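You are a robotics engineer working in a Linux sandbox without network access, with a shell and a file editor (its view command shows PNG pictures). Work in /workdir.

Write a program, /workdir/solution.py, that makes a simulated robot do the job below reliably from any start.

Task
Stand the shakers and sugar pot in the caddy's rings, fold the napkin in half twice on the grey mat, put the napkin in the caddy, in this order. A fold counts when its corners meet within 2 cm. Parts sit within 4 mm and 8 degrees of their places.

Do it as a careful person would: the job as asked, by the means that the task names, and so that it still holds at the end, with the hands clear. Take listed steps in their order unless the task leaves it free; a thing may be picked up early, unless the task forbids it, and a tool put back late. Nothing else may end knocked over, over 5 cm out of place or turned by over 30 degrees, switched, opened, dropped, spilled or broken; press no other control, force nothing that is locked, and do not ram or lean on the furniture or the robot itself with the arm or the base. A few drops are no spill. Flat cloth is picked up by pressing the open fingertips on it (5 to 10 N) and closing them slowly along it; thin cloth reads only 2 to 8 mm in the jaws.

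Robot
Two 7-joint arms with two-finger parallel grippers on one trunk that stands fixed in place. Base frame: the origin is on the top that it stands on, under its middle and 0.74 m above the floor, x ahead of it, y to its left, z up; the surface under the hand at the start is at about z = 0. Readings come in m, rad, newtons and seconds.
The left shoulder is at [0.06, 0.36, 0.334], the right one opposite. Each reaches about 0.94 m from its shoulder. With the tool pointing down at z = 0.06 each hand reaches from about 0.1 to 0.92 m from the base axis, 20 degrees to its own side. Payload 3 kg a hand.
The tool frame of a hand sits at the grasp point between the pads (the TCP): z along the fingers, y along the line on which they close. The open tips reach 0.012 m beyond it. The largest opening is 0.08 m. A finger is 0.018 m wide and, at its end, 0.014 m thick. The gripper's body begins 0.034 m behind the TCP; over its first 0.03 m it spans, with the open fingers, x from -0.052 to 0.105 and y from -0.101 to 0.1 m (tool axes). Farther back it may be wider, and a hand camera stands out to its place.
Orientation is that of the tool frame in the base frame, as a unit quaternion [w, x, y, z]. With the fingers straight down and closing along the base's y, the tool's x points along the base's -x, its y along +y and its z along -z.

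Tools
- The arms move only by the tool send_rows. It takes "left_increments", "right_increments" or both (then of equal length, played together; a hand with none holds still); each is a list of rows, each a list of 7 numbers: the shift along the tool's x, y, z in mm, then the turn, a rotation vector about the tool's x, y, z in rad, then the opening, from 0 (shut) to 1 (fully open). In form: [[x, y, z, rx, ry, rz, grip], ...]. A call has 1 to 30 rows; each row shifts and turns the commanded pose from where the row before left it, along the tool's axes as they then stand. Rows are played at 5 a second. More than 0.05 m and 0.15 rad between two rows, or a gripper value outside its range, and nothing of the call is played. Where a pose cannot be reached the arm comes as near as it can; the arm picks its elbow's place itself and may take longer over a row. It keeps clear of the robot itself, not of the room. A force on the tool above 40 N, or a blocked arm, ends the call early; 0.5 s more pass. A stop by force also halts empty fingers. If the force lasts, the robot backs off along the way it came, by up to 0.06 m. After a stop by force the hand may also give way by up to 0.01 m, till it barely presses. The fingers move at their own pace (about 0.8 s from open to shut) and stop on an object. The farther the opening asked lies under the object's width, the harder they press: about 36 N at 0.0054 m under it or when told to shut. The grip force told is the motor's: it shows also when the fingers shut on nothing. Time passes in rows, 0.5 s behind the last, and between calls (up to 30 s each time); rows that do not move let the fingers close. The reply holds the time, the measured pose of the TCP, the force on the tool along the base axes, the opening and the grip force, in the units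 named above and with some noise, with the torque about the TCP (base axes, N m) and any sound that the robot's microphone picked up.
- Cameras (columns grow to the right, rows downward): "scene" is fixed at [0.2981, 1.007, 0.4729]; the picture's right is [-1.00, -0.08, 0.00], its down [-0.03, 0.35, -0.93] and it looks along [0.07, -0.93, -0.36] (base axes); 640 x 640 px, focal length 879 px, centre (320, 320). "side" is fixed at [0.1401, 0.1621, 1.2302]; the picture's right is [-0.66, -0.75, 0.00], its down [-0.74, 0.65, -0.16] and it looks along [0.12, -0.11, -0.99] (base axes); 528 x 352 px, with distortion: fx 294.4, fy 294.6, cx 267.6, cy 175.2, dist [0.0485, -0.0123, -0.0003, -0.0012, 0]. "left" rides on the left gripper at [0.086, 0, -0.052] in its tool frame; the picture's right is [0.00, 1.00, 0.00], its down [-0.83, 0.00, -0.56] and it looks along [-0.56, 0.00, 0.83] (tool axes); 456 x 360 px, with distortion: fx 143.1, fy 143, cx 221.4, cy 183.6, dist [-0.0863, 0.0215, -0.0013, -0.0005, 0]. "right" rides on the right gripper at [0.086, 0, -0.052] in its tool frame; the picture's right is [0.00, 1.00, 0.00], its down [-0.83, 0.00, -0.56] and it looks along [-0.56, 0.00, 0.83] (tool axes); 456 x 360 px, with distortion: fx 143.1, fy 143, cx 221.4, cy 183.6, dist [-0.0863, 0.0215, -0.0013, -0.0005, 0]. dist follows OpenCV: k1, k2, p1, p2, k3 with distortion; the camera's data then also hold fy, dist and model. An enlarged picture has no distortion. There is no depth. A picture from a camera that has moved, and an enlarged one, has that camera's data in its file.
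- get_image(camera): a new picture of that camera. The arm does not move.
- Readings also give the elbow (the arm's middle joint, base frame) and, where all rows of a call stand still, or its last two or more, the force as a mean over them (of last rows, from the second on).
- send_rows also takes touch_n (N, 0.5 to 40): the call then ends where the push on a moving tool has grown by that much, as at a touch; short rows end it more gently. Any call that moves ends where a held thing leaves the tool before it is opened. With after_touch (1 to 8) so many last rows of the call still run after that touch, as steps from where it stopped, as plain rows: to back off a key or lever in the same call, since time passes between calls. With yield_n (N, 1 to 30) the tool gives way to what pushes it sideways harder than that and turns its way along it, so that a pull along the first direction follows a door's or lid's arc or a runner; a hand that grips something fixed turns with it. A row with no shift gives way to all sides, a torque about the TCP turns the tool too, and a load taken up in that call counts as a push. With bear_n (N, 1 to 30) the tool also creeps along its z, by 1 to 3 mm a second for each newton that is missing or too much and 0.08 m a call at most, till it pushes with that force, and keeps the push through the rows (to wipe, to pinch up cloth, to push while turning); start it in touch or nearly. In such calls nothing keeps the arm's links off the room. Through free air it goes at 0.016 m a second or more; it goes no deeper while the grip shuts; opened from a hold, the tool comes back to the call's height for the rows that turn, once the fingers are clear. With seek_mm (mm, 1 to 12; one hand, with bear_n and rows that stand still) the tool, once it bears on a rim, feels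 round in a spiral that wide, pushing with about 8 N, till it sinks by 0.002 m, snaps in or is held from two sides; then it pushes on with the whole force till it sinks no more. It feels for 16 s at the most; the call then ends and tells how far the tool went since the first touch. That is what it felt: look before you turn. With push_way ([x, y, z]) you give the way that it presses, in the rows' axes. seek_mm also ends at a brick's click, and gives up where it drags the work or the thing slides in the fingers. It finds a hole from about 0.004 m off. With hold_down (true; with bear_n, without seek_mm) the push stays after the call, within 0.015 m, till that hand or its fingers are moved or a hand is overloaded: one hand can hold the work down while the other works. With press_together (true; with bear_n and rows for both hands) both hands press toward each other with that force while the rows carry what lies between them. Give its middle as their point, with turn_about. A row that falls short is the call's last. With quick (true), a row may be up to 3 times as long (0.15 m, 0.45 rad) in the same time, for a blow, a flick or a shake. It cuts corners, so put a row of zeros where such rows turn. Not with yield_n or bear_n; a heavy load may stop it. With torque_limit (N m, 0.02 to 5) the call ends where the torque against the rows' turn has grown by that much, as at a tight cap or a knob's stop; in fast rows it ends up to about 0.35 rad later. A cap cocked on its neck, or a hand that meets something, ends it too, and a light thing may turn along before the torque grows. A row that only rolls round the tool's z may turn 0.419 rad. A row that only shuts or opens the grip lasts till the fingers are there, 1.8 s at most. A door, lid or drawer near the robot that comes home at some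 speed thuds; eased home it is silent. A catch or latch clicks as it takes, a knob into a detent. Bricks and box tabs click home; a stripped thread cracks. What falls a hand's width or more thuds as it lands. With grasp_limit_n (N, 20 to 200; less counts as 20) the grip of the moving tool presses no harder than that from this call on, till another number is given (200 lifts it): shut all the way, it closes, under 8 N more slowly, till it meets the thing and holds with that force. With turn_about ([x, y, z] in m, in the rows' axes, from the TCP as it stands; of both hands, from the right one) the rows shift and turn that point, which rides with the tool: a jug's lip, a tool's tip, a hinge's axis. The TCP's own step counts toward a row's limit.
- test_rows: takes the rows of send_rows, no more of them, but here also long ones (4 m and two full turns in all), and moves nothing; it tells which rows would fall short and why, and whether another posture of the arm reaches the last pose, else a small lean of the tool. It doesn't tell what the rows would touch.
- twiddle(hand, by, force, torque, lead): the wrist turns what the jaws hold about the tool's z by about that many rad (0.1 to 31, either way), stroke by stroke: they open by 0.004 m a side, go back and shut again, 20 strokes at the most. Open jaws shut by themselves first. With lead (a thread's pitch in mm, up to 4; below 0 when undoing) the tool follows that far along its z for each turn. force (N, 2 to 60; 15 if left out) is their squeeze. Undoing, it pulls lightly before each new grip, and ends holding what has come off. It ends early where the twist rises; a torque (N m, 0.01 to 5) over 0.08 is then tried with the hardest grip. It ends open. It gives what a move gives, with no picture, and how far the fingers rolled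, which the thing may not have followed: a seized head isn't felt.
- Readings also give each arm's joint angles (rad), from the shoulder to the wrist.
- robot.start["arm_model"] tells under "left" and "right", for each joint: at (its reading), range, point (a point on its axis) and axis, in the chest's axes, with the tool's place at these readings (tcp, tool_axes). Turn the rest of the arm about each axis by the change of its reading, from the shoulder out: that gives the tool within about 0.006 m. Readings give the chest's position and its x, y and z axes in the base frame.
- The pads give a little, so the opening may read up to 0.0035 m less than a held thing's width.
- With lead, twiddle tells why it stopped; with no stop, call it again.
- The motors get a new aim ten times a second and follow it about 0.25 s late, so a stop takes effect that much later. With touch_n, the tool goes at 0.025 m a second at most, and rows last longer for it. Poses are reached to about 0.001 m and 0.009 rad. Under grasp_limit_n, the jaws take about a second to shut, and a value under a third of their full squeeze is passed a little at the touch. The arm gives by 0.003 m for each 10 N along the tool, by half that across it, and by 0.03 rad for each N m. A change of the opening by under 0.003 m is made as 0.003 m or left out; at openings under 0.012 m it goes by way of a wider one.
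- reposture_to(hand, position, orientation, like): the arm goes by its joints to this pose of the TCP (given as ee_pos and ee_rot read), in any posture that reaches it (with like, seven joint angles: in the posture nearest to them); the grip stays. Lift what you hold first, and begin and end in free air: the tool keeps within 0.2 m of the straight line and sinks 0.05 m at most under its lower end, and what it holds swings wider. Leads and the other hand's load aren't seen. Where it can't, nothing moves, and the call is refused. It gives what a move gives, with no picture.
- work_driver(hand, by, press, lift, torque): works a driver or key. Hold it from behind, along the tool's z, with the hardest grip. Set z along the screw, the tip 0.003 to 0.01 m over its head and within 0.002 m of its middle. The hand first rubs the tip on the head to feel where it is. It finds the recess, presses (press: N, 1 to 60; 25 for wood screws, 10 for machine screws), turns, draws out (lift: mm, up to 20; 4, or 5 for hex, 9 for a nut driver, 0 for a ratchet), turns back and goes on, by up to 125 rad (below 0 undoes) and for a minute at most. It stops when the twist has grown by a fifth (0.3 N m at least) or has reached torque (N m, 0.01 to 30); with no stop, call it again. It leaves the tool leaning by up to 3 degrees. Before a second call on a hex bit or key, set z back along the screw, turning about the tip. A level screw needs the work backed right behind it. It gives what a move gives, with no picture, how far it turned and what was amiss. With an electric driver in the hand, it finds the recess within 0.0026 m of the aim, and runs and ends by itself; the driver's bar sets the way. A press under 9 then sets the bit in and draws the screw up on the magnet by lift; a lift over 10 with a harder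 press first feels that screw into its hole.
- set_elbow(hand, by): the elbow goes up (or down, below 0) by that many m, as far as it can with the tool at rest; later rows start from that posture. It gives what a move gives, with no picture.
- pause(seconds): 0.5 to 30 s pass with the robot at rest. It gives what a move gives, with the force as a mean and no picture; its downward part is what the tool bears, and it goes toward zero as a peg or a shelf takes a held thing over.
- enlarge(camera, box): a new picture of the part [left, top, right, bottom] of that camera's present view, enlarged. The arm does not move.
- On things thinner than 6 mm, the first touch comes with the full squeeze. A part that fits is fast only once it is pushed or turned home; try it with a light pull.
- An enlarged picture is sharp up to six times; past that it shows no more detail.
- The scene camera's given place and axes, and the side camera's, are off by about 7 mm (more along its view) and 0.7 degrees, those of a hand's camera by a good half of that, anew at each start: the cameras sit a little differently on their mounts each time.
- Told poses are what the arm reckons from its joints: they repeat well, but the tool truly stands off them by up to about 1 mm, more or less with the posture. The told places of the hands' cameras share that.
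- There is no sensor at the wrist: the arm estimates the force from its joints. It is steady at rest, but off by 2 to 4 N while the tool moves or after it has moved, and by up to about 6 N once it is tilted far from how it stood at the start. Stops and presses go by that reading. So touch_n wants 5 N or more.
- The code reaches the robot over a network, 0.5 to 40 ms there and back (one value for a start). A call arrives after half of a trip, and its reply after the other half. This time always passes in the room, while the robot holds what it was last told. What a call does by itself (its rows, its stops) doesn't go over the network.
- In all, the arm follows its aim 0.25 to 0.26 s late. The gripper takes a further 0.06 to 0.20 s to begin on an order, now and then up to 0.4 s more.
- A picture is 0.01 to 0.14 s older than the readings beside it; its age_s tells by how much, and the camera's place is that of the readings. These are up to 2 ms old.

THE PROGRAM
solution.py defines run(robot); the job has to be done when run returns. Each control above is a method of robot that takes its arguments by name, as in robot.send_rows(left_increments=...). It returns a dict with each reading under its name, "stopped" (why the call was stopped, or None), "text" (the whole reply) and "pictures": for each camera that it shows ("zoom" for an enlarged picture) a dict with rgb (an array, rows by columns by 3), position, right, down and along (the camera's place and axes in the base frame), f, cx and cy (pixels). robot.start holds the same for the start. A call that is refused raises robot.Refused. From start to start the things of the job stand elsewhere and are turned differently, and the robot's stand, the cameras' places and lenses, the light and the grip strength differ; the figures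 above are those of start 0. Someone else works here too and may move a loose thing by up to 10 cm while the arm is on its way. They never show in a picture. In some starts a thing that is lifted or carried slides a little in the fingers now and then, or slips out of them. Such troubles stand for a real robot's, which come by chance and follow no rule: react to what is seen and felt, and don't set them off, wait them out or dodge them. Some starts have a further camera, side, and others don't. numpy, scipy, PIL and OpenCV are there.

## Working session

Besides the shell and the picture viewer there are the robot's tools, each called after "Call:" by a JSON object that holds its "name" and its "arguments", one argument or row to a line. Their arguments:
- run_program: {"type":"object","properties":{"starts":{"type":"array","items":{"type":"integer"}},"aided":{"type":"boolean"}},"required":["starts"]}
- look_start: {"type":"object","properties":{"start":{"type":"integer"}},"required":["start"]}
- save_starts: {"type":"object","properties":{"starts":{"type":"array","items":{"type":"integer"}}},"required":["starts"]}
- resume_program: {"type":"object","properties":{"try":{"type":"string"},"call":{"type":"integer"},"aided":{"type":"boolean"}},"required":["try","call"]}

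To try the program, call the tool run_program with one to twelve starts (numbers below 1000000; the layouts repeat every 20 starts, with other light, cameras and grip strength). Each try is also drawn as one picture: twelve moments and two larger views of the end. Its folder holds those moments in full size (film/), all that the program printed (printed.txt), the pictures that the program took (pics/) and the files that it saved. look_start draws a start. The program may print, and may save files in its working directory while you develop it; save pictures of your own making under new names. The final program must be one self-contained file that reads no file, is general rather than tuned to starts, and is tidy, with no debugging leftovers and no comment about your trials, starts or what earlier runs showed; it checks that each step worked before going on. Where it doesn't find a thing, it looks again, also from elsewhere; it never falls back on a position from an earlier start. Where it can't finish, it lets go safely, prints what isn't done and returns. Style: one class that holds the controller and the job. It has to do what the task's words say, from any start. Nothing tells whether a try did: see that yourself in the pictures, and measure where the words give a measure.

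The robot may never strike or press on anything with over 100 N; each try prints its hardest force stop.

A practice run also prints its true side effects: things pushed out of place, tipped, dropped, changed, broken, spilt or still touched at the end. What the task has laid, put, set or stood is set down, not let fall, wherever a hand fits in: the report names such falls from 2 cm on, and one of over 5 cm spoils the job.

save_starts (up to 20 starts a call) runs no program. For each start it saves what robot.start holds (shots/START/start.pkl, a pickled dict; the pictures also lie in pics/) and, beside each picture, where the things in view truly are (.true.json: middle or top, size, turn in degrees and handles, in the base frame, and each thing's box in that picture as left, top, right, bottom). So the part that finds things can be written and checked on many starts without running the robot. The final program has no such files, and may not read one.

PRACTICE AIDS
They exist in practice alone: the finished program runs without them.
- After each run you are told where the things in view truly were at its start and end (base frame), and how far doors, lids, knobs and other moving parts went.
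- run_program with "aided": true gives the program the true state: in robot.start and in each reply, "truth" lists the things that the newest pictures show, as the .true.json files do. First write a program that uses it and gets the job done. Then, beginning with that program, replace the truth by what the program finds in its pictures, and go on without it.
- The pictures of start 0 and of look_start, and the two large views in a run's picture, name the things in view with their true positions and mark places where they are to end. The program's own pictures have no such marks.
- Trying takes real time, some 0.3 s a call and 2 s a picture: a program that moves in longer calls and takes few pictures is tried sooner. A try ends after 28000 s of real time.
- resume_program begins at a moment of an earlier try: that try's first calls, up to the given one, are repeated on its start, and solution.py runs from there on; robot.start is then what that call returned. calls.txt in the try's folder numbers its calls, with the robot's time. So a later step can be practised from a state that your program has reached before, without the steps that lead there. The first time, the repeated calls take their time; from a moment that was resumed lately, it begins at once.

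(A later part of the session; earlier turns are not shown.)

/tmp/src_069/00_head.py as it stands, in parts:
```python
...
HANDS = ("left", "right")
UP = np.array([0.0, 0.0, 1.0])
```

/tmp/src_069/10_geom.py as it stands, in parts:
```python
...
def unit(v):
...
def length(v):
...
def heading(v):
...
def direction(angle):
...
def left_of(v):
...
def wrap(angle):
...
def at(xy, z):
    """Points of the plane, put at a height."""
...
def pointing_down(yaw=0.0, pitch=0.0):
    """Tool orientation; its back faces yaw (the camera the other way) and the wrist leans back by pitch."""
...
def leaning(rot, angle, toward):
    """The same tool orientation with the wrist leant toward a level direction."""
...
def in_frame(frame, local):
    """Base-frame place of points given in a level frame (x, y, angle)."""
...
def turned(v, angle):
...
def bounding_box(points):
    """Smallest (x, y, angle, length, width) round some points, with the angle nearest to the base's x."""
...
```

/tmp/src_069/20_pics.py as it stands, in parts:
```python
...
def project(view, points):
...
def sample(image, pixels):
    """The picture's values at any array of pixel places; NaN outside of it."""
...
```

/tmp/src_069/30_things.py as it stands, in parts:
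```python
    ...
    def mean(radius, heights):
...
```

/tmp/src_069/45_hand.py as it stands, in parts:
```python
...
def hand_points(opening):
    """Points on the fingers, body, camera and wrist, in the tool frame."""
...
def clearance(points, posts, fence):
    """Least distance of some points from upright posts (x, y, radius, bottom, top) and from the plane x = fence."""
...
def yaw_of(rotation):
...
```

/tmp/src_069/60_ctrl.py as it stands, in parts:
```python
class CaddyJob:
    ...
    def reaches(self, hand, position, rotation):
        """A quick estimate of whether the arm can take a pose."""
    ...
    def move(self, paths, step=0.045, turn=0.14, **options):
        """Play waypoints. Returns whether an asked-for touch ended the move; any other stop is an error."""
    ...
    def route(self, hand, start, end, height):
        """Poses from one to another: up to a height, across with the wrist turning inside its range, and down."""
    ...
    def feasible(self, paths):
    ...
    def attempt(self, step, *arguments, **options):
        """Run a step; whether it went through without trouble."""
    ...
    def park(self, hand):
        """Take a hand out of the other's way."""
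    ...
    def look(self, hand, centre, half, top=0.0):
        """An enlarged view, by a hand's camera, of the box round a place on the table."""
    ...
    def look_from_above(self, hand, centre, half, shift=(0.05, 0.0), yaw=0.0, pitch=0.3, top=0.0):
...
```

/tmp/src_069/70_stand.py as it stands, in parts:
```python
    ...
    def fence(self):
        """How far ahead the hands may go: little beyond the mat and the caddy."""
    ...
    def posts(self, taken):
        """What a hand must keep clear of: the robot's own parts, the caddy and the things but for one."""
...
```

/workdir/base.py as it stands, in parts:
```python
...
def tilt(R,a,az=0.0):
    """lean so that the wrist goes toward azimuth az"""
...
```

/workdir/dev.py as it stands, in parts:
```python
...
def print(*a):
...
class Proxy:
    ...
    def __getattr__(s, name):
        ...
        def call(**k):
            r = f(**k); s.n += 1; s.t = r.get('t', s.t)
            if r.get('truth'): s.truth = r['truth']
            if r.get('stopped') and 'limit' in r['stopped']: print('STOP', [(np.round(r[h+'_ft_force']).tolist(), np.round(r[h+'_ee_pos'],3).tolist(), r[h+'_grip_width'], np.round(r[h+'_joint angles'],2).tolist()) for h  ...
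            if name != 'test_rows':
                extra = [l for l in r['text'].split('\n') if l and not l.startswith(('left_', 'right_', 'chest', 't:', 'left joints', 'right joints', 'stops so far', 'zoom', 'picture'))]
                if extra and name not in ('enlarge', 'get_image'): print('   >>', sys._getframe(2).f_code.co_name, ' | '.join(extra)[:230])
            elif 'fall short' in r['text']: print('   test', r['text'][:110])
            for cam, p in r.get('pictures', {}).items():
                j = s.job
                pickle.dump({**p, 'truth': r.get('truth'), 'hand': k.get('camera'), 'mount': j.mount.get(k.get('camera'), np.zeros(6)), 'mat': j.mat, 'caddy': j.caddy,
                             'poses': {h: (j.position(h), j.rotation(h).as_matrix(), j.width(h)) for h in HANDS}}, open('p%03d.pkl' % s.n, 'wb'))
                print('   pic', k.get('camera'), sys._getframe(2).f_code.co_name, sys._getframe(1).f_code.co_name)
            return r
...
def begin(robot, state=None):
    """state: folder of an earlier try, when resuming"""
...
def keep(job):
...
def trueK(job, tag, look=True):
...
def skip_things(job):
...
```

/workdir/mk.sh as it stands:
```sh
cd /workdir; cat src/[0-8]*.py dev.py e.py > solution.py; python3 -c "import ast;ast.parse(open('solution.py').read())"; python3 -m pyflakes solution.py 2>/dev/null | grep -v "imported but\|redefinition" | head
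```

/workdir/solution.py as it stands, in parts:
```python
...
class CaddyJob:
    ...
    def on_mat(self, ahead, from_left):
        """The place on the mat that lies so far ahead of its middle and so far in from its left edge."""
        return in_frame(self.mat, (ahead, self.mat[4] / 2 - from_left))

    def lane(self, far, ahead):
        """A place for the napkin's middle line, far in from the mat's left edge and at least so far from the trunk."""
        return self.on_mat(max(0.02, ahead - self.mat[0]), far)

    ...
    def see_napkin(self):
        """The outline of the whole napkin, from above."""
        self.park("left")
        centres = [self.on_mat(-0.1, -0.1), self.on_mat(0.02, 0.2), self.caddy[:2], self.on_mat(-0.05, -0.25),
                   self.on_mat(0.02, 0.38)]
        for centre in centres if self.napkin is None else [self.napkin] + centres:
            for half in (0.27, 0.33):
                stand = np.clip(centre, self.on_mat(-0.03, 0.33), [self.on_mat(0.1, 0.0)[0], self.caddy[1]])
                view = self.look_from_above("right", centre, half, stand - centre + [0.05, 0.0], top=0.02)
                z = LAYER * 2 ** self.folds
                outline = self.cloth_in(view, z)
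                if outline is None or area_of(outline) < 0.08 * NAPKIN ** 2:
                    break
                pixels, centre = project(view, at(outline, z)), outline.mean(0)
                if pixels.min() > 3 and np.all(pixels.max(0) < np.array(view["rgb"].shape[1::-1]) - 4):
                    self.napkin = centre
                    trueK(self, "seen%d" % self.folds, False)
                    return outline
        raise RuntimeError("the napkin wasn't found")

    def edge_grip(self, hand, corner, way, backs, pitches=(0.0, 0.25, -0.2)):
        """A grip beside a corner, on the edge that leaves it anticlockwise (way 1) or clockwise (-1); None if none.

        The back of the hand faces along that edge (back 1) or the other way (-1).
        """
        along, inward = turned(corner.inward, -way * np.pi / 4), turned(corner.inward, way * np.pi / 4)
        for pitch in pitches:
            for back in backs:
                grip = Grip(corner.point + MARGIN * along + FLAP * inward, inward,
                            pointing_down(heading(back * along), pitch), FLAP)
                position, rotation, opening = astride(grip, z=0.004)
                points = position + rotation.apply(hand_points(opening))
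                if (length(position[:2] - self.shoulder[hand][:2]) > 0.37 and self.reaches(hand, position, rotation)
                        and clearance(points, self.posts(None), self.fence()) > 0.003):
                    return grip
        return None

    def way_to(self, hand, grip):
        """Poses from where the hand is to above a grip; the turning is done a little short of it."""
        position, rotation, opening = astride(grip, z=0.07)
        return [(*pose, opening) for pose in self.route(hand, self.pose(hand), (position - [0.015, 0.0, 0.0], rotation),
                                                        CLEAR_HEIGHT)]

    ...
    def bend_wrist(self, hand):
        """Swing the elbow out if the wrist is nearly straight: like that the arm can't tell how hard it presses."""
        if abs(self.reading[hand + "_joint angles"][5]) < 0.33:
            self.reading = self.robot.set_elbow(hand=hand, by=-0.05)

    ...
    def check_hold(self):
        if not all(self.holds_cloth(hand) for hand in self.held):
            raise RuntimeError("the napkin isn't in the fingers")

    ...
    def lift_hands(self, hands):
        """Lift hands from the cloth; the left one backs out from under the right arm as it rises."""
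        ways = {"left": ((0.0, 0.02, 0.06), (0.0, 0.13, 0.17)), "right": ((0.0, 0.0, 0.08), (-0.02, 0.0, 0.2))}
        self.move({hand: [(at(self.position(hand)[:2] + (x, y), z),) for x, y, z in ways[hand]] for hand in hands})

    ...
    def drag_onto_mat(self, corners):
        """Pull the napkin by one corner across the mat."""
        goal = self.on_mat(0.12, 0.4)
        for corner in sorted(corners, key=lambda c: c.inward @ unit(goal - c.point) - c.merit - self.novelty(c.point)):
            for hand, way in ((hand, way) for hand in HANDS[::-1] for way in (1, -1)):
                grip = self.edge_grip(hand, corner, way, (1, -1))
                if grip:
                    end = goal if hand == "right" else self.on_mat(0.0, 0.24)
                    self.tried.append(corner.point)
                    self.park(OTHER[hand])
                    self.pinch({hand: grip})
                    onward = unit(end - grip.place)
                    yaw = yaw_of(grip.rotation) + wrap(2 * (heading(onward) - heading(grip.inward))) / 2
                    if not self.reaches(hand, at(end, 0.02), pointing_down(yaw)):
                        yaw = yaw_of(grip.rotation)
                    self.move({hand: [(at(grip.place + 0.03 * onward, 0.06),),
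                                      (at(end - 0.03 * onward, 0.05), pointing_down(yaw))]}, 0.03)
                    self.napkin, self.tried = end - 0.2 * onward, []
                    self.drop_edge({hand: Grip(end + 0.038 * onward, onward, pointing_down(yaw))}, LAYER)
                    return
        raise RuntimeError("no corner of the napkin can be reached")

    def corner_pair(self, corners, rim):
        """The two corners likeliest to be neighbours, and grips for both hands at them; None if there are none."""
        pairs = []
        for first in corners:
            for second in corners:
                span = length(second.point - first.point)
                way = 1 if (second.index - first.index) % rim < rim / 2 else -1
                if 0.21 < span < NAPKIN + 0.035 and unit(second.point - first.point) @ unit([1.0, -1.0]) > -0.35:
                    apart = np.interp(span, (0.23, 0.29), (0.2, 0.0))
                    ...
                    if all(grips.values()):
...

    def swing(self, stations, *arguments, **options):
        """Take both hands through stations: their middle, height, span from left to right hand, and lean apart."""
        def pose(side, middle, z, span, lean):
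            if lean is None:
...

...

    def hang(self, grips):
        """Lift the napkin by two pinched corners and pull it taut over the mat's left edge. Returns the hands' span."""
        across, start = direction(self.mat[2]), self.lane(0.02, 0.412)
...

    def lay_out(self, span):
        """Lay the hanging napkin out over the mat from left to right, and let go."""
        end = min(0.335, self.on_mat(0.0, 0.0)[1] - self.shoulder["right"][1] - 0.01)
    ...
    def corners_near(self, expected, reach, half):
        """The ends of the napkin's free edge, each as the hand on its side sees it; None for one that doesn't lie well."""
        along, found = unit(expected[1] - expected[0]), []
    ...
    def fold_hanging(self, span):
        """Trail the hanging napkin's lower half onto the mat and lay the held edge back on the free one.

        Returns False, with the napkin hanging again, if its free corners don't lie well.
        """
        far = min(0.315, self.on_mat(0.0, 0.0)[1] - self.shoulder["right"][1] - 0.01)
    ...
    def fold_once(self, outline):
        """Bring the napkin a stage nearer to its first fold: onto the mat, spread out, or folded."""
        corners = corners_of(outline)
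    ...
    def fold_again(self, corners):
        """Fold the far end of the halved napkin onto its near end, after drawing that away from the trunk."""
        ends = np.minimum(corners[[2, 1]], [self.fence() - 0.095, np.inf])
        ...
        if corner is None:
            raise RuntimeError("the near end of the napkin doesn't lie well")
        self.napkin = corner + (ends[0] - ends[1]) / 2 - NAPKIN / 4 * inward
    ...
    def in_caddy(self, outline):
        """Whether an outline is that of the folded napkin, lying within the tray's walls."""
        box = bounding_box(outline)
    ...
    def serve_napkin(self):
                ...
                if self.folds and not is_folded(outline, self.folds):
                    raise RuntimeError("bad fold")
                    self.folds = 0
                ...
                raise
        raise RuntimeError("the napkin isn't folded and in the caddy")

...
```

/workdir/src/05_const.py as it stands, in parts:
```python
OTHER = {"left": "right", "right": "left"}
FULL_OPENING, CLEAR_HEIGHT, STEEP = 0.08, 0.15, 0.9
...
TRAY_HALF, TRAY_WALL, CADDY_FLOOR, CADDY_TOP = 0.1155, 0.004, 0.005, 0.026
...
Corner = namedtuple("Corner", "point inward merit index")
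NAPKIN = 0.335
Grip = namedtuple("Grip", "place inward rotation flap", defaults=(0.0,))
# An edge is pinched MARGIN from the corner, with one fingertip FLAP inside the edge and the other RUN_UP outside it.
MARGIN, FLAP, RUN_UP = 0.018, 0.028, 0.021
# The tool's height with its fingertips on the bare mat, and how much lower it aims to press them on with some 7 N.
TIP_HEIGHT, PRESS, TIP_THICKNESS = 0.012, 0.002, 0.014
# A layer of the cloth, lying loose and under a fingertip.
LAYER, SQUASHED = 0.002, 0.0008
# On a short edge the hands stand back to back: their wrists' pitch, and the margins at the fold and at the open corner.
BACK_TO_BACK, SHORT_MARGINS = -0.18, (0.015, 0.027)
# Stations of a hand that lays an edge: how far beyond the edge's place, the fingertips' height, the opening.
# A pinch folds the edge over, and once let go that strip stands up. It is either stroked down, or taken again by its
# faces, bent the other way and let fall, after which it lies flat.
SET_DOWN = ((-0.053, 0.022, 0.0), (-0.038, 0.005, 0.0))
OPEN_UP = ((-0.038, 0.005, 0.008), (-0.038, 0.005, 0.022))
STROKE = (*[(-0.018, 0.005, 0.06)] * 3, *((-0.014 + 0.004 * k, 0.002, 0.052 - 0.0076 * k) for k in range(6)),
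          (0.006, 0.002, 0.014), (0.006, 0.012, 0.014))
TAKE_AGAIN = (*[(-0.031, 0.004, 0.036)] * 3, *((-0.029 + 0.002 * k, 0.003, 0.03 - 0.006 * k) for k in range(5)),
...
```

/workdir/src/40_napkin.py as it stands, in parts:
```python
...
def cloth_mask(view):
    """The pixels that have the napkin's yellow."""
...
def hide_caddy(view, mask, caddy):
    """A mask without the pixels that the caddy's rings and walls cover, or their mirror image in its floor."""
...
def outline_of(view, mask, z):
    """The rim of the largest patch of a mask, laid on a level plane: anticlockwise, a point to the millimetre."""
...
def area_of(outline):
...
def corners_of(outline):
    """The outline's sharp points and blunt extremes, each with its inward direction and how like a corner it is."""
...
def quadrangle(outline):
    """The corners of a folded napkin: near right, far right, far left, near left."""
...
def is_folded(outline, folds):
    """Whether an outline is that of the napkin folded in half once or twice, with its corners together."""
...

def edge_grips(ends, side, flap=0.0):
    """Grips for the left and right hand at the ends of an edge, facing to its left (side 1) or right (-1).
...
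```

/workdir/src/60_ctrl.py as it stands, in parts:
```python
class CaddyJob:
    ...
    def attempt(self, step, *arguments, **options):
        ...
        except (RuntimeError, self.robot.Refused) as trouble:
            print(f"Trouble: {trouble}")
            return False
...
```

```bash
cd /workdir; cp -r src /tmp/src_088; python3 - <<'EOF'
import re
p='src/05_const.py'; s=open(p).read()
s=s[:s.index('NAPKIN = 0.335')]
s+='''NAPKIN = 0.335
# A grip: where the inner fingertip stands, the level direction from the outer tip to it, the direction along the edge
# away from the corner, how far that place is from the edge (flap) and from the corner (margin), and the tips' gap.
Grip = namedtuple("Grip", "place inward along rotation flap margin gap")
MARGIN, FLAP, RUN_UP = 0.018, 0.028, 0.021
# Two layers are pinched deeper, and farther from their open corner. Four are pinched with both tips on the cloth.
DOUBLE_FLAP, DOUBLE_MARGINS = 0.034, (0.012, 0.031)
STACK_FLAP, STACK_MARGINS, STACK_GAP = 0.079, (0.016, 0.024), 0.06
# The tool's height with its fingertips on the bare mat, and how much lower it aims to press them on with some 7 N.
TIP_HEIGHT, PRESS, TIP_THICKNESS = 0.012, 0.002, 0.014
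# A layer of the cloth, lying loose and under a fingertip.
LAYER, SQUASHED = 0.002, 0.0008
# The arc on which a held edge comes down: how far short of its place, and how high.
ARC = ((0.062, 0.08), (0.035, 0.05), (0.018, 0.025), (0.01, 0.012))
# A pinch leaves the edge turned up. One fingertip then pins the cloth so far behind the edge; the other smooths it.
PIN = 0.056
'''
open(p,'w').write(s)

p='src/40_napkin.py'; s=open(p).read()
s=s[:s.index('def edge_grips')]
s+='''def edge_offset(view, point, outward, z, reach=0.025):
    """How far beyond a point the cloth ends, over a finger's width; None if it doesn't end within reach."""
    out = np.arange(-reach, reach, 0.0005)
    band = point + out[:, None] * outward + np.linspace(-0.008, 0.008, 9)[:, None, None] * left_of(outward)
    cloth = sample(np.float32(cloth_mask(view)), project(view, at(band, z))) > 0.5
    ends = [out[np.flatnonzero(row)[-1]] for row in cloth if row.any() and not row[-1]]
    return float(np.median(ends)) if len(ends) > 4 else None


def shifted(grip, inward=0.0, along=0.0):
    return grip._replace(place=grip.place + inward * grip.inward + along * grip.along)


def back_to_back(grips):
    """Grips close together, with the hands' backs facing and their wrists leant apart as far as they need."""
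    pitch = np.interp(length(grips["right"].place - grips["left"].place), (0.1, 0.136), (0.3, 0.15))
    return {hand: grip._replace(rotation=pointing_down(heading(grip.along), -pitch - more))
            for (hand, grip), more in zip(grips.items(), (0.02, -0.02))}


def short_edge_grips(ends, flap, margins, gap):
    """Grips for the left and the right hand at the ends of a folded napkin's far edge."""
    along = unit(ends[1] - ends[0])
    inward = -left_of(along)
    return back_to_back({hand: Grip(end + way * margin * along + flap * inward, inward, way * along, None, flap, margin, gap)
                         for hand, end, way, margin in zip(HANDS, ends, (1, -1), margins)})


def over_edge(grips, ends):
    """The same grips, moved so that the edge which they hold will end on a line between two points."""
    along, (left, right) = unit(ends[1] - ends[0]), grips.values()
    span = min(length(right.place - left.place), length(ends[1] - ends[0]) - left.margin - right.margin)
    middle = np.mean(ends, 0) + (left.margin - right.margin) / 2 * along
    return {hand: grip._replace(place=middle + way * span / 2 * along + grip.flap * left_of(along),
                                inward=-left_of(along), along=-way * along,
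                                rotation=Rotation.from_euler("z", heading(-way * along) - heading(grip.along)) * grip.rotation)
            for (hand, grip), way in zip(grips.items(), (-1, 1))}


def waypoint(grip, ahead, z, opening=0.0, tilt=0.0):
    """The hand some way inward of a grip, with its tips at a height and the inner one higher than the other by tilt."""
    height = TIP_HEIGHT + abs(grip.rotation.apply([0.008, 0.0, 0.0])[2]) + z
    lean = tilt / (max(opening, 0.02) + TIP_THICKNESS)
    return at(grip.place + ahead * grip.inward, height), leaning(grip.rotation, lean, -grip.inward), opening


def astride(grip, layers=1, part=1.0, z=0.0):
    """The waypoint with the inner fingertip pressed on the cloth, and the outer one a part of its gap away."""
    step = SQUASHED * layers * (grip.gap > grip.flap)
    return waypoint(grip, -part * grip.gap / 2, SQUASHED * layers - 0.4 * step - PRESS + z, part * grip.gap, step)
'''
open(p,'w').write(s)
EOF
cat > src/80_napkin.py <<'EOF'

    # ------------------------------------------------------------ handling cloth

    def on_mat(self, ahead, from_left):
        """The place on the mat that lies so far ahead of its middle and so far in from its left edge."""
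        return in_frame(self.mat, (ahead, self.mat[4] / 2 - from_left))

    def lane(self, far, ahead):
        """A place for the napkin's middle line, far in from the mat's left edge and at least so far from the trunk."""
        return self.on_mat(max(0.02, ahead - self.mat[0]), far)

    def lane_end(self):
        """How far in from the mat's left edge both hands can go together."""
        return min(0.315, self.on_mat(0.0, 0.0)[1] - self.shoulder["right"][1] - 0.03)

    def cloth_in(self, view, z):
        return outline_of(view, hide_caddy(view, cloth_mask(view), self.caddy), z)

    def see_napkin(self):
        """The outline of the whole napkin, from above."""
        self.park("left")
        centres = [self.on_mat(-0.1, -0.1), self.on_mat(0.02, 0.2), self.caddy[:2], self.on_mat(-0.05, -0.25),
                   self.on_mat(0.02, 0.38)]
        for centre in centres if self.napkin is None else [self.napkin] + centres:
            for half in (0.27, 0.33):
                stand = np.clip(centre, self.on_mat(-0.03, 0.33), [self.on_mat(0.1, 0.0)[0], self.caddy[1]])
                view = self.look_from_above("right", centre, half, stand - centre + [0.05, 0.0], top=0.02)
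                z = LAYER * 2 ** self.folds
                outline = self.cloth_in(view, z)
                if outline is None or area_of(outline) < 0.08 * NAPKIN ** 2:
                    break
                pixels, centre = project(view, at(outline, z)), outline.mean(0)
                if pixels.min() > 3 and np.all(pixels.max(0) < np.array(view["rgb"].shape[1::-1]) - 4):
                    self.napkin = centre
                    trueK(self, "seen%d" % self.folds, False)
                    return outline
        raise RuntimeError("the napkin wasn't found")

    def edge_grip(self, hand, corner, way, backs, pitches=(0.0, 0.25, -0.2), flap=FLAP):
        """A grip beside a corner, on the edge that leaves it anticlockwise (way 1) or clockwise (-1); None if none.

        The back of the hand faces along that edge (back 1) or the other way (-1).
        """
        along, inward = turned(corner.inward, -way * np.pi / 4), turned(corner.inward, way * np.pi / 4)
        for pitch in pitches:
            for back in backs:
                grip = Grip(corner.point + MARGIN * along + flap * inward, inward, along,
                            pointing_down(heading(back * along), pitch), flap, MARGIN, flap + RUN_UP)
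                position, rotation, opening = astride(grip, z=0.004)
                points = position + rotation.apply(hand_points(opening))
                if (length(position[:2] - self.shoulder[hand][:2]) > 0.37 and self.reaches(hand, position, rotation)
                        and clearance(points, self.posts(None), self.fence()) > 0.003):
                    return grip
        return None

    def way_to(self, hand, grip):
        """Poses from where the hand is to above a grip; the turning is done a little short of it."""
        position, rotation, opening = astride(grip, z=0.07)
        return [(*pose, opening) for pose in self.route(hand, self.pose(hand), (position - [0.015, 0.0, 0.0], rotation),
                                                        CLEAR_HEIGHT)]

    def can_pinch(self, grips):
        return self.feasible({hand: self.way_to(hand, grip) + [astride(grip), (at(grip.place, 0.18),)]
                              for hand, grip in grips.items()})

    def hover(self, grips):
        self.move({hand: self.way_to(hand, grip) for hand, grip in grips.items()})

    def aim(self, grips, layers):
        """Hover over grips and fit them to the napkin's edges as the hands see them from there."""
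        self.hover(grips)
        aimed = {}
        for hand, grip in grips.items():
            view, z = self.look(hand, shifted(grip, -grip.flap / 2).place, 0.045 + grip.flap / 2), LAYER * (1 + layers) / 2
            front = edge_offset(view, shifted(grip, -grip.flap).place, -grip.inward, z)
            side = edge_offset(view, shifted(grip, -0.008, -grip.margin).place, -grip.along, z)
            print("aim", hand, front, side)
            if front is None or side is None:
                raise RuntimeError("the napkin isn't where it was")
            outside = (view["eye"][:2] - grip.place) @ grip.along < 0
            aimed[hand] = shifted(grip, -front, -side * outside)
        trueK(self, "aimed", False); print("w aim", *[(shifted(g, -g.flap, -g.margin).place * 1000).round() for g in aimed.values()])
        return aimed

    def pinch(self, grips, layers=1):
        """Pick up the cloth from above some grips; a hand that misses it tries again farther in."""
        for hand in grips:
            self.bend_wrist(hand)
        for deeper in (0.0, 0.012):
            missing = {hand: shifted(grip, deeper)._replace(flap=grip.flap + deeper, gap=grip.gap + deeper)
                       for hand, grip in grips.items() if not self.holds_cloth(hand)}
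            if missing:
                self.close_on(missing, layers)
                grips = {**grips, **missing}
        self.held = list(grips)
        self.check_hold()
        return grips

    def bend_wrist(self, hand):
        """Swing the elbow out if the wrist is nearly straight: like that the arm can't tell how hard it presses."""
        if abs(self.reading[hand + "_joint angles"][5]) < 0.4:
            self.reading = self.robot.set_elbow(hand=hand, by=-0.05)

    def close_on(self, grips, layers):
        """Press the open fingertips down and bring the outer one slowly to the inner one."""
        down, left = [(1.0, z) for z in (0.04, 0.03, 0.02, 0.008, 0.003, 0.0, 0.0, 0.0)], 1.0
        rows = round(max(grip.gap for grip in grips.values()) / 0.0045)
        for _ in range(3):
            closing = [(part, 0.0) for part in np.linspace(left, 0, 2 + int(rows * left))[1:]]
            if self.attempt(self.move, {hand: [astride(grip, layers, *station) for station in down + closing]
                                        for hand, grip in grips.items()}, grasp_limit_n=200):
                break
            down, left = [], min(1.0, max(self.width(hand) / grip.gap for hand, grip in grips.items()))
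        print("press", [(self.position(hand)[2], self.reading[hand + "_ft_force"][2], self.reading[hand + "_joint angles"][5]) for hand in grips])
        self.opening.update(dict.fromkeys(grips, 0.0))
        self.attempt(self.move, {hand: [(self.position(hand) + z * UP,) for z in (0.006, 0.014)] for hand in grips})
        print("w pinch", [self.width(hand) for hand in grips])

    def holds_cloth(self, hand):
        return self.opening[hand] == 0 and self.width(hand) > 0.0006

    def check_hold(self):
        if not all(self.holds_cloth(hand) for hand in self.held):
            raise RuntimeError("the napkin isn't in the fingers")

    def carry(self, grips, stations, step=0.015):
        """Take the hands through stations, each the arguments of a waypoint relative to their grips."""
        self.move({hand: [waypoint(grip, *station) for station in stations] for hand, grip in grips.items()}, step)
        self.check_hold()

    def drop_edge(self, grips, layers):
        """Set the held edge down at the grips, on top of some layers, let it go, smooth it and lift the hands."""
        floor, firm = LAYER * layers, SQUASHED * layers
        self.carry(grips, ((-0.004, floor + 0.005), (0.0, floor + 0.002)))
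        trueK(self, "laid")
        self.held = []
        self.carry(grips, [(0.005, floor + 0.002, 0.01), *[(0.011, floor + 0.003, 0.026)] * 2,
                           (0.011, floor + 0.035, 0.026)], 0.02)
        trueK(self, "free")
        grips = {hand: shifted(grip, grip.flap - PIN) for hand, grip in grips.items()}
        stroke = [(opening / 2, firm + 0.0015, opening, 0.003) for opening in np.linspace(0.012, PIN + 0.004, 11)]
        self.carry(grips, [(0.0, floor + 0.035, 0.012), *[(0.006, floor + z, 0.012) for z in (0.02, 0.008, 0.003)]], 0.02)
        self.attempt(self.carry, grips, stroke[:1] + stroke + stroke[-1:])
        print("w pin", [(self.position(hand)[2], self.reading[hand + "_ft_force"][2], self.reading[hand + "_joint angles"][5]) for hand in grips])
        self.lift_hands(grips)

    def lay_edge(self, grips, layers):
        """Bring the held edge down on the free one, which is looked at from close by, and leave it there."""
        self.carry(grips, [(-short, LAYER * layers + z) for short, z in ARC])
        for _ in range(2):
            seen = {}
            for hand, grip in grips.items():
                view = self.look(hand, shifted(grip, grip.flap).place, 0.045)
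                toward_eye = np.sign((view["eye"][:2] - grip.place) @ grip.along)
                edge = shifted(grip, grip.flap, 0.005 * toward_eye).place
                seen[hand] = edge_offset(view, edge, grip.inward, LAYER * (1 + layers) / 2, 0.02) or 0.0
            print("w lay", *seen.values()); trueK(self, "low", False)
            grips = {hand: shifted(grip, seen[hand]) for hand, grip in grips.items()}
            if max(seen.values()) < 0.005:
                break
            self.carry(grips, [(-ARC[-1][0], LAYER * layers + ARC[-1][1])])
        print("w at", *[(shifted(g, g.flap, -g.margin).place * 1000).round() for g in grips.values()])
        self.drop_edge(grips, layers)

    def lift_hands(self, hands):
        """Lift hands from the cloth; the left one backs out from under the right arm as it rises."""
        ways = {"left": ((0.0, 0.0, 0.035), (0.0, 0.02, 0.06), (0.0, 0.13, 0.17)),
                "right": ((0.0, 0.0, 0.035), (0.0, 0.0, 0.08), (-0.02, 0.0, 0.2))}
        self.move({hand: [(at(self.position(hand)[:2] + (x, y), max(z, self.position(hand)[2])),)
                          for x, y, z in ways[hand]] for hand in hands})

    # ------------------------------------------------------------ spreading the napkin

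    def novelty(self, point):
        return -0.35 * sum(length(point - place) < 0.04 for place in self.tried)

    def drag_onto_mat(self, corners):
        """Pull the napkin by one corner across the mat."""
        goal = self.on_mat(0.12, 0.4)
        for corner in sorted(corners, key=lambda c: c.inward @ unit(goal - c.point) - c.merit - self.novelty(c.point)):
            for hand, way in ((hand, way) for hand in HANDS[::-1] for way in (1, -1)):
                grip = self.edge_grip(hand, corner, way, (1, -1))
                if grip:
                    end = goal if hand == "right" else self.on_mat(0.0, 0.24)
                    self.tried.append(corner.point)
                    self.park(OTHER[hand])
                    self.hover({hand: grip})
                    grip = self.pinch({hand: grip})[hand]
                    onward = unit(end - grip.place)
                    yaw = yaw_of(grip.rotation) + wrap(2 * (heading(onward) - heading(grip.inward))) / 2
                    if not self.reaches(hand, at(end, 0.02), pointing_down(yaw)):
                        yaw = yaw_of(grip.rotation)
                    self.move({hand: [(at(grip.place + 0.03 * onward, 0.06),),
                                      (at(end - 0.03 * onward, 0.05), pointing_down(yaw))]}, 0.03)
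                    self.napkin, self.tried = end - 0.2 * onward, []
                    self.drop_edge({hand: grip._replace(place=end, inward=onward, rotation=pointing_down(yaw))}, 1)
                    return
        raise RuntimeError("no corner of the napkin can be reached")

    def corner_pair(self, corners, rim):
        """The two corners likeliest to be neighbours, and grips for both hands at them; None if there are none."""
        pairs = []
        for first in corners:
            for second in corners:
                span = length(second.point - first.point)
                way = 1 if (second.index - first.index) % rim < rim / 2 else -1
                if 0.21 < span < NAPKIN + 0.035 and unit(second.point - first.point) @ unit([1.0, -1.0]) > -0.35:
                    apart = np.interp(span, (0.23, 0.29), (0.2, 0.0))
                    clean = min(first.merit, second.merit) > 0.45 and span > NAPKIN - 0.025
                    flap = FLAP if clean else FLAP + 0.007
                    grips = {"left": self.edge_grip("left", first, way, (1,), (-apart, 0.0, 0.25), flap),
                             "right": self.edge_grip("right", second, -way, (-1,), (apart, 0.25, -0.2), flap)}
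                    merit = sum(corner.merit + self.novelty(corner.point) for corner in (first, second))
                    if all(grips.values()):
                        pairs.append((merit + 3 * min(span, NAPKIN) + (second.point - first.point)[0] / span,
                                      [first.point, second.point], clean and grips["left"].inward[1] < -0.8, grips))
        pairs.sort(key=lambda pair: -pair[0])
        return next((pair[1:] for pair in pairs if self.can_pinch(pair[-1])), None)

    def swing(self, stations, *arguments, **options):
        """Take both hands through stations: their middle, height, span from left to right hand, and lean apart."""
        def pose(side, middle, z, span, lean):
            if lean is None:
                return at(middle + side * span / 2, z), None
            pitch = lean * (side < 0) * np.interp(middle[1] - self.shoulder["right"][1], (0.07, 0.22), (0.8, 0.0))
            pitch += side * np.interp(length(span), (0.21, 0.29), (0.22, 0.0))
            return (at(middle + side * span / 2, z),
                    leaning(pointing_down(heading(span), pitch), lean * (0.85 - 0.15 * side), -side * left_of(span)))

        self.move({hand: [pose(side, *station) for station in stations] for hand, side in zip(HANDS, (-1, 1))},
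                  *arguments, **options)
        self.check_hold()

    def span(self):
        return (self.position("right") - self.position("left"))[:2]

    def as_held(self, grips):
        """Grips of a long edge, moved to where the upright hands now hold it."""
        along = unit(self.span())
        return {hand: grip._replace(place=self.position(hand)[:2], inward=-left_of(along), along=way * along,
                                    rotation=self.rotation(hand)) for (hand, grip), way in zip(grips.items(), (1, -1))}

    def hang(self, grips):
        """Lift the napkin by two pinched corners and pull it taut over the mat's left edge. Returns the hands' span."""
        across, start = direction(self.mat[2]), self.lane(0.02, 0.412)
        span = grips["right"].place - grips["left"].place
        middle, width = grips["left"].place + span / 2, min(length(span), NAPKIN - 0.045) - 0.003
        aside = middle + [0.0, max(0.0, start[1] - 0.07 - grips["left"].place[1])]
        self.swing([(middle, 0.05, span, None), (aside, 0.17, span, 0.15),
                    ((aside + start) / 2, 0.28, width * unit(unit(span) + across), 0.4),
                    (start, 0.37, width * across, 0.4)], 0.035)
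        for _ in range(2):
            if length(self.span()) < NAPKIN - 2 * MARGIN - 0.01:
                self.swing([(start, 0.37, (NAPKIN - 0.02) * across, None)], touch_n=5)
        print("w span", self.span(), [self.reading[hand + "_ft_force"] for hand in HANDS])
        return (length(self.span()) - 0.004) * across

    def lay_out(self, grips, span):
        """Lay the hanging napkin out over the mat from left to right, and let go."""
        end = self.lane_end() + 0.02
        self.swing([(self.lane(far, 0.44), z, span, lean) for far, z, lean in
                    ((0.0, 0.35, 0.35), (0.03, 0.315, 0.35), (0.11, 0.27, 0.35), (0.24, 0.12, 0.15),
                     (end - 0.025, 0.05, 0.0))], 0.03)
        self.napkin = self.lane(0.2, 0.44)
        grips = {hand: shifted(grip, 0.025) for hand, grip in self.as_held(grips).items()}
        self.tried = [shifted(grip, grip.flap, -grip.margin).place for grip in grips.values()]
        self.drop_edge(grips, 1)

    # ------------------------------------------------------------ folding

    def corners_near(self, expected, reach, half):
        """The ends of the napkin's free edge, each as the hand on its side sees it; None for one that doesn't lie well."""
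        along, found = unit(expected[1] - expected[0]), []
        for hand, place, side in zip(HANDS, expected, (-1, 1)):
            outline = self.cloth_in(self.look(hand, place, half), 0.005)
            corners = [corner for corner in ([] if outline is None else corners_of(outline))
                       if length(corner.point - place) < reach and corner.inward @ (left_of(along) - side * along) > 1.0]
            print("w free", hand, (place * 1000).round(), [((c.point * 1000).round(), round(c.merit, 2)) for c in corners])
            best = max(corners, key=lambda corner: corner.merit, default=None)
            found.append(best.point if best and best.merit > 0.2 else None)
        trueK(self, "mid", False)
        return found

    def fold_hanging(self, grips, span):
        """Trail the hanging napkin's lower half onto the mat and lay the held edge back on the free one.

        Returns False, with the napkin hanging again, if its free corners don't lie well.
        """
        far = self.lane_end()
        self.swing([(self.lane(far - back, ahead), z, span, lean) for back, ahead, z, lean in
                    ((0.215, 0.407, 0.36, 0.5), (0.0, 0.407, 0.355, 0.5), (0.025, 0.4, 0.315, 0.5),
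                     (0.115, 0.38, 0.28, 0.45), (0.275, 0.38, 0.2, 0.2), (0.305, 0.38, 0.125, 0.0),
                     (0.26, 0.38, 0.135, 0.0), (0.205, 0.38, 0.125, 0.0))], 0.026)
        expected = [self.lane(far - 0.075, 0.39) + [0.01, 0.0] + side * unit(span) * NAPKIN / 2 for side in (-1, 1)]
        target = self.corners_near(expected, 0.06, 0.11)
        if any(corner is None for corner in target) or length(target[1] - target[0]) < 0.92 * NAPKIN:
            self.swing([(self.lane(0.04, 0.412), 0.37, span, 0.35)], 0.03)
            return False
        self.napkin = np.mean(target, 0) + NAPKIN / 4 * left_of(unit(span))
        self.lay_edge(over_edge(self.as_held(grips), target), 2)
        self.folds = 1
        return True

    def fold_once(self, outline):
        """Bring the napkin a stage nearer to its first fold: onto the mat, spread out, or folded."""
        corners = corners_of(outline)
        share = area_of(outline) / NAPKIN ** 2
        print("open", round(share, 2), [((c.point * 1000).round().astype(int).tolist(), round(c.merit, 2)) for c in corners])
        pair = self.corner_pair(corners, len(outline)) if share > 0.33 else None
        if pair is None:
            return self.drag_onto_mat(corners)
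        points, clean, grips = pair
        self.tried += points
        if clean:
            keep(self)
            grips = self.aim(grips, 1)
        else:
            self.hover(grips)
        grips = self.pinch(grips)
        trueK(self, "held")
        span = self.hang(grips)
        if not (clean and (self.fold_hanging(grips, span) or self.fold_hanging(grips, span))):
            self.lay_out(grips, span)

    def far_edge(self, corners):
        """The far edge of the folded napkin. Its left end, a loop that stands high, is told from the other corners."""
        left = corners[1] + corners[3] - corners[0]
        return np.array([left + (corners[2] - left) * [0.4, 1.0], corners[1]])

    def fold_again(self, corners):
        """Fold the far end of the halved napkin onto its near end, after drawing that away from the trunk."""
        grips = short_edge_grips(self.far_edge(corners), DOUBLE_FLAP, DOUBLE_MARGINS, DOUBLE_FLAP + RUN_UP)
        grips = self.pinch(back_to_back(self.aim(grips, 2)), 2)
        trueK(self, "held")
        near, inward, place = corners[[3, 0]], grips["right"].inward, grips["right"].place
        top = place[0] - min(self.fence() - 0.11, 0.6)
        self.carry(grips, ((0.0, 0.02), (top, 0.19), (top + 0.02, 0.125), (top + 0.065, 0.115)))
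        expected = near - ((near - place) @ inward - top - 0.2)[:, None] * inward
        _, corner = self.corners_near(expected, 0.06, 0.11)
        if corner is None:
            raise RuntimeError("the near end of the napkin doesn't lie well")
        shift = corner - shifted(grips["right"], grips["right"].flap, -grips["right"].margin).place
        grips = {hand: grip._replace(place=grip.place + shift) for hand, grip in grips.items()}
        self.napkin = corner + NAPKIN / 4 * (grips["right"].along - inward)
        self.lay_edge(grips, 4)
        self.folds = 2

    def put_in_caddy(self, corners):
        """Lift the folded napkin by all its layers, near the second fold, and trail it into the tray."""
        grips = short_edge_grips(self.far_edge(corners), STACK_FLAP, STACK_MARGINS, STACK_GAP)
        grips = self.pinch(back_to_back(self.aim(grips, 4)), 4)
        trueK(self, "held")
        self.carry(grips, ((0.0, 0.02), (-0.015, 0.07), (-0.015, 0.15)), 0.02)
        half = length(self.span()) / 2
        grips = short_edge_grips([in_frame(self.caddy, (0.0, side * half)) for side in (1, -1)], 0.0, (0.0, 0.0), 0.0)
        self.carry(grips, ((0.07, 0.15),), 0.025)
        trueK(self, "air")
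        floor = CADDY_FLOOR + 4 * LAYER
        self.carry(grips, [(back, floor + z) for back, z in ((0.07, 0.085), (0.02, 0.045), (-0.02, 0.022),
                                                             (-0.055, 0.012), (-0.06, 0.003))], 0.01)
        trueK(self, "laid")
        self.held, self.napkin = [], self.caddy[:2]
        self.carry(grips, [(-0.06 - opening / 3, floor + z, opening) for opening, z in
                           ((0.01, 0.002), (0.02, 0.002), (0.033, 0.002), (0.033, 0.002), (0.033, 0.045))])
        self.lift_hands(grips)

    def in_caddy(self, outline):
        """Whether an outline is that of the folded napkin, lying within the tray's walls."""
        box = bounding_box(outline)
        reach = np.abs(turned(outline - self.caddy[:2], -self.caddy[2])).max()
        print("tray", box, reach, area_of(outline) / NAPKIN ** 2)
        return reach < TRAY_HALF + 0.003 and area_of(outline) > max(0.14 * NAPKIN ** 2, 0.75 * box[3] * box[4])

    def serve_napkin(self):
        for _ in range(8):
            try:
                outline = self.see_napkin()
                if self.folds == 2 and self.in_caddy(outline):
                    return
                if self.folds and not is_folded(outline, self.folds):
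                    raise RuntimeError("bad fold")
                    self.folds = 0
                if self.folds == 0:
                    self.fold_once(outline)
                else:
                    keep(self)
                    (self.fold_again, self.put_in_caddy)[self.folds - 1](quadrangle(outline))
            except RuntimeError as trouble:
                print(f"Trouble: {trouble}")
                raise
        raise RuntimeError("the napkin isn't folded and in the caddy")
EOF
cat > e.py <<'EOF'
@guarded
def run(robot):
    job = begin(robot); skip_things(job); job.serve_napkin()
EOF
sh mk.sh
```

```text
(no output)
```

```bash
cd /workdir; python3 - <<'EOF'
p='src/80_napkin.py'; s=open(p).read()
a=s.index('        grips = {hand: shifted(grip, grip.flap - PIN)'); b=s.index('        print("w pin"')
s=s[:a]+'''        pin = min(2 * max(grip.flap for grip in grips.values()), FULL_OPENING - 0.004)
        grips = {hand: shifted(grip, grip.flap - pin) for hand, grip in grips.items()}
        stroke = [(opening / 2, firm + 0.0015, opening, 0.003) for opening in np.linspace(0.0, pin + 0.004, 12)]
        self.carry(grips, [(0.0, floor + z) for z in (0.035, 0.035, 0.02, 0.008, 0.003)], 0.02)
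        self.attempt(self.carry, grips, stroke[:1] + stroke + stroke[-1:])
'''+s[b:]
s=s.replace("(-0.055, 0.012), (-0.06, 0.003))]","(-0.047, 0.012), (-0.053, 0.003))]").replace("(-0.06 - opening / 3","(-0.053 - opening / 3")
open(p,'w').write(s)
p='src/05_const.py'; s=open(p).read()
s=s[:s.index('# A pinch leaves the edge')]
open(p,'w').write(s)
EOF
sh mk.sh
```

```text
(no output)
```

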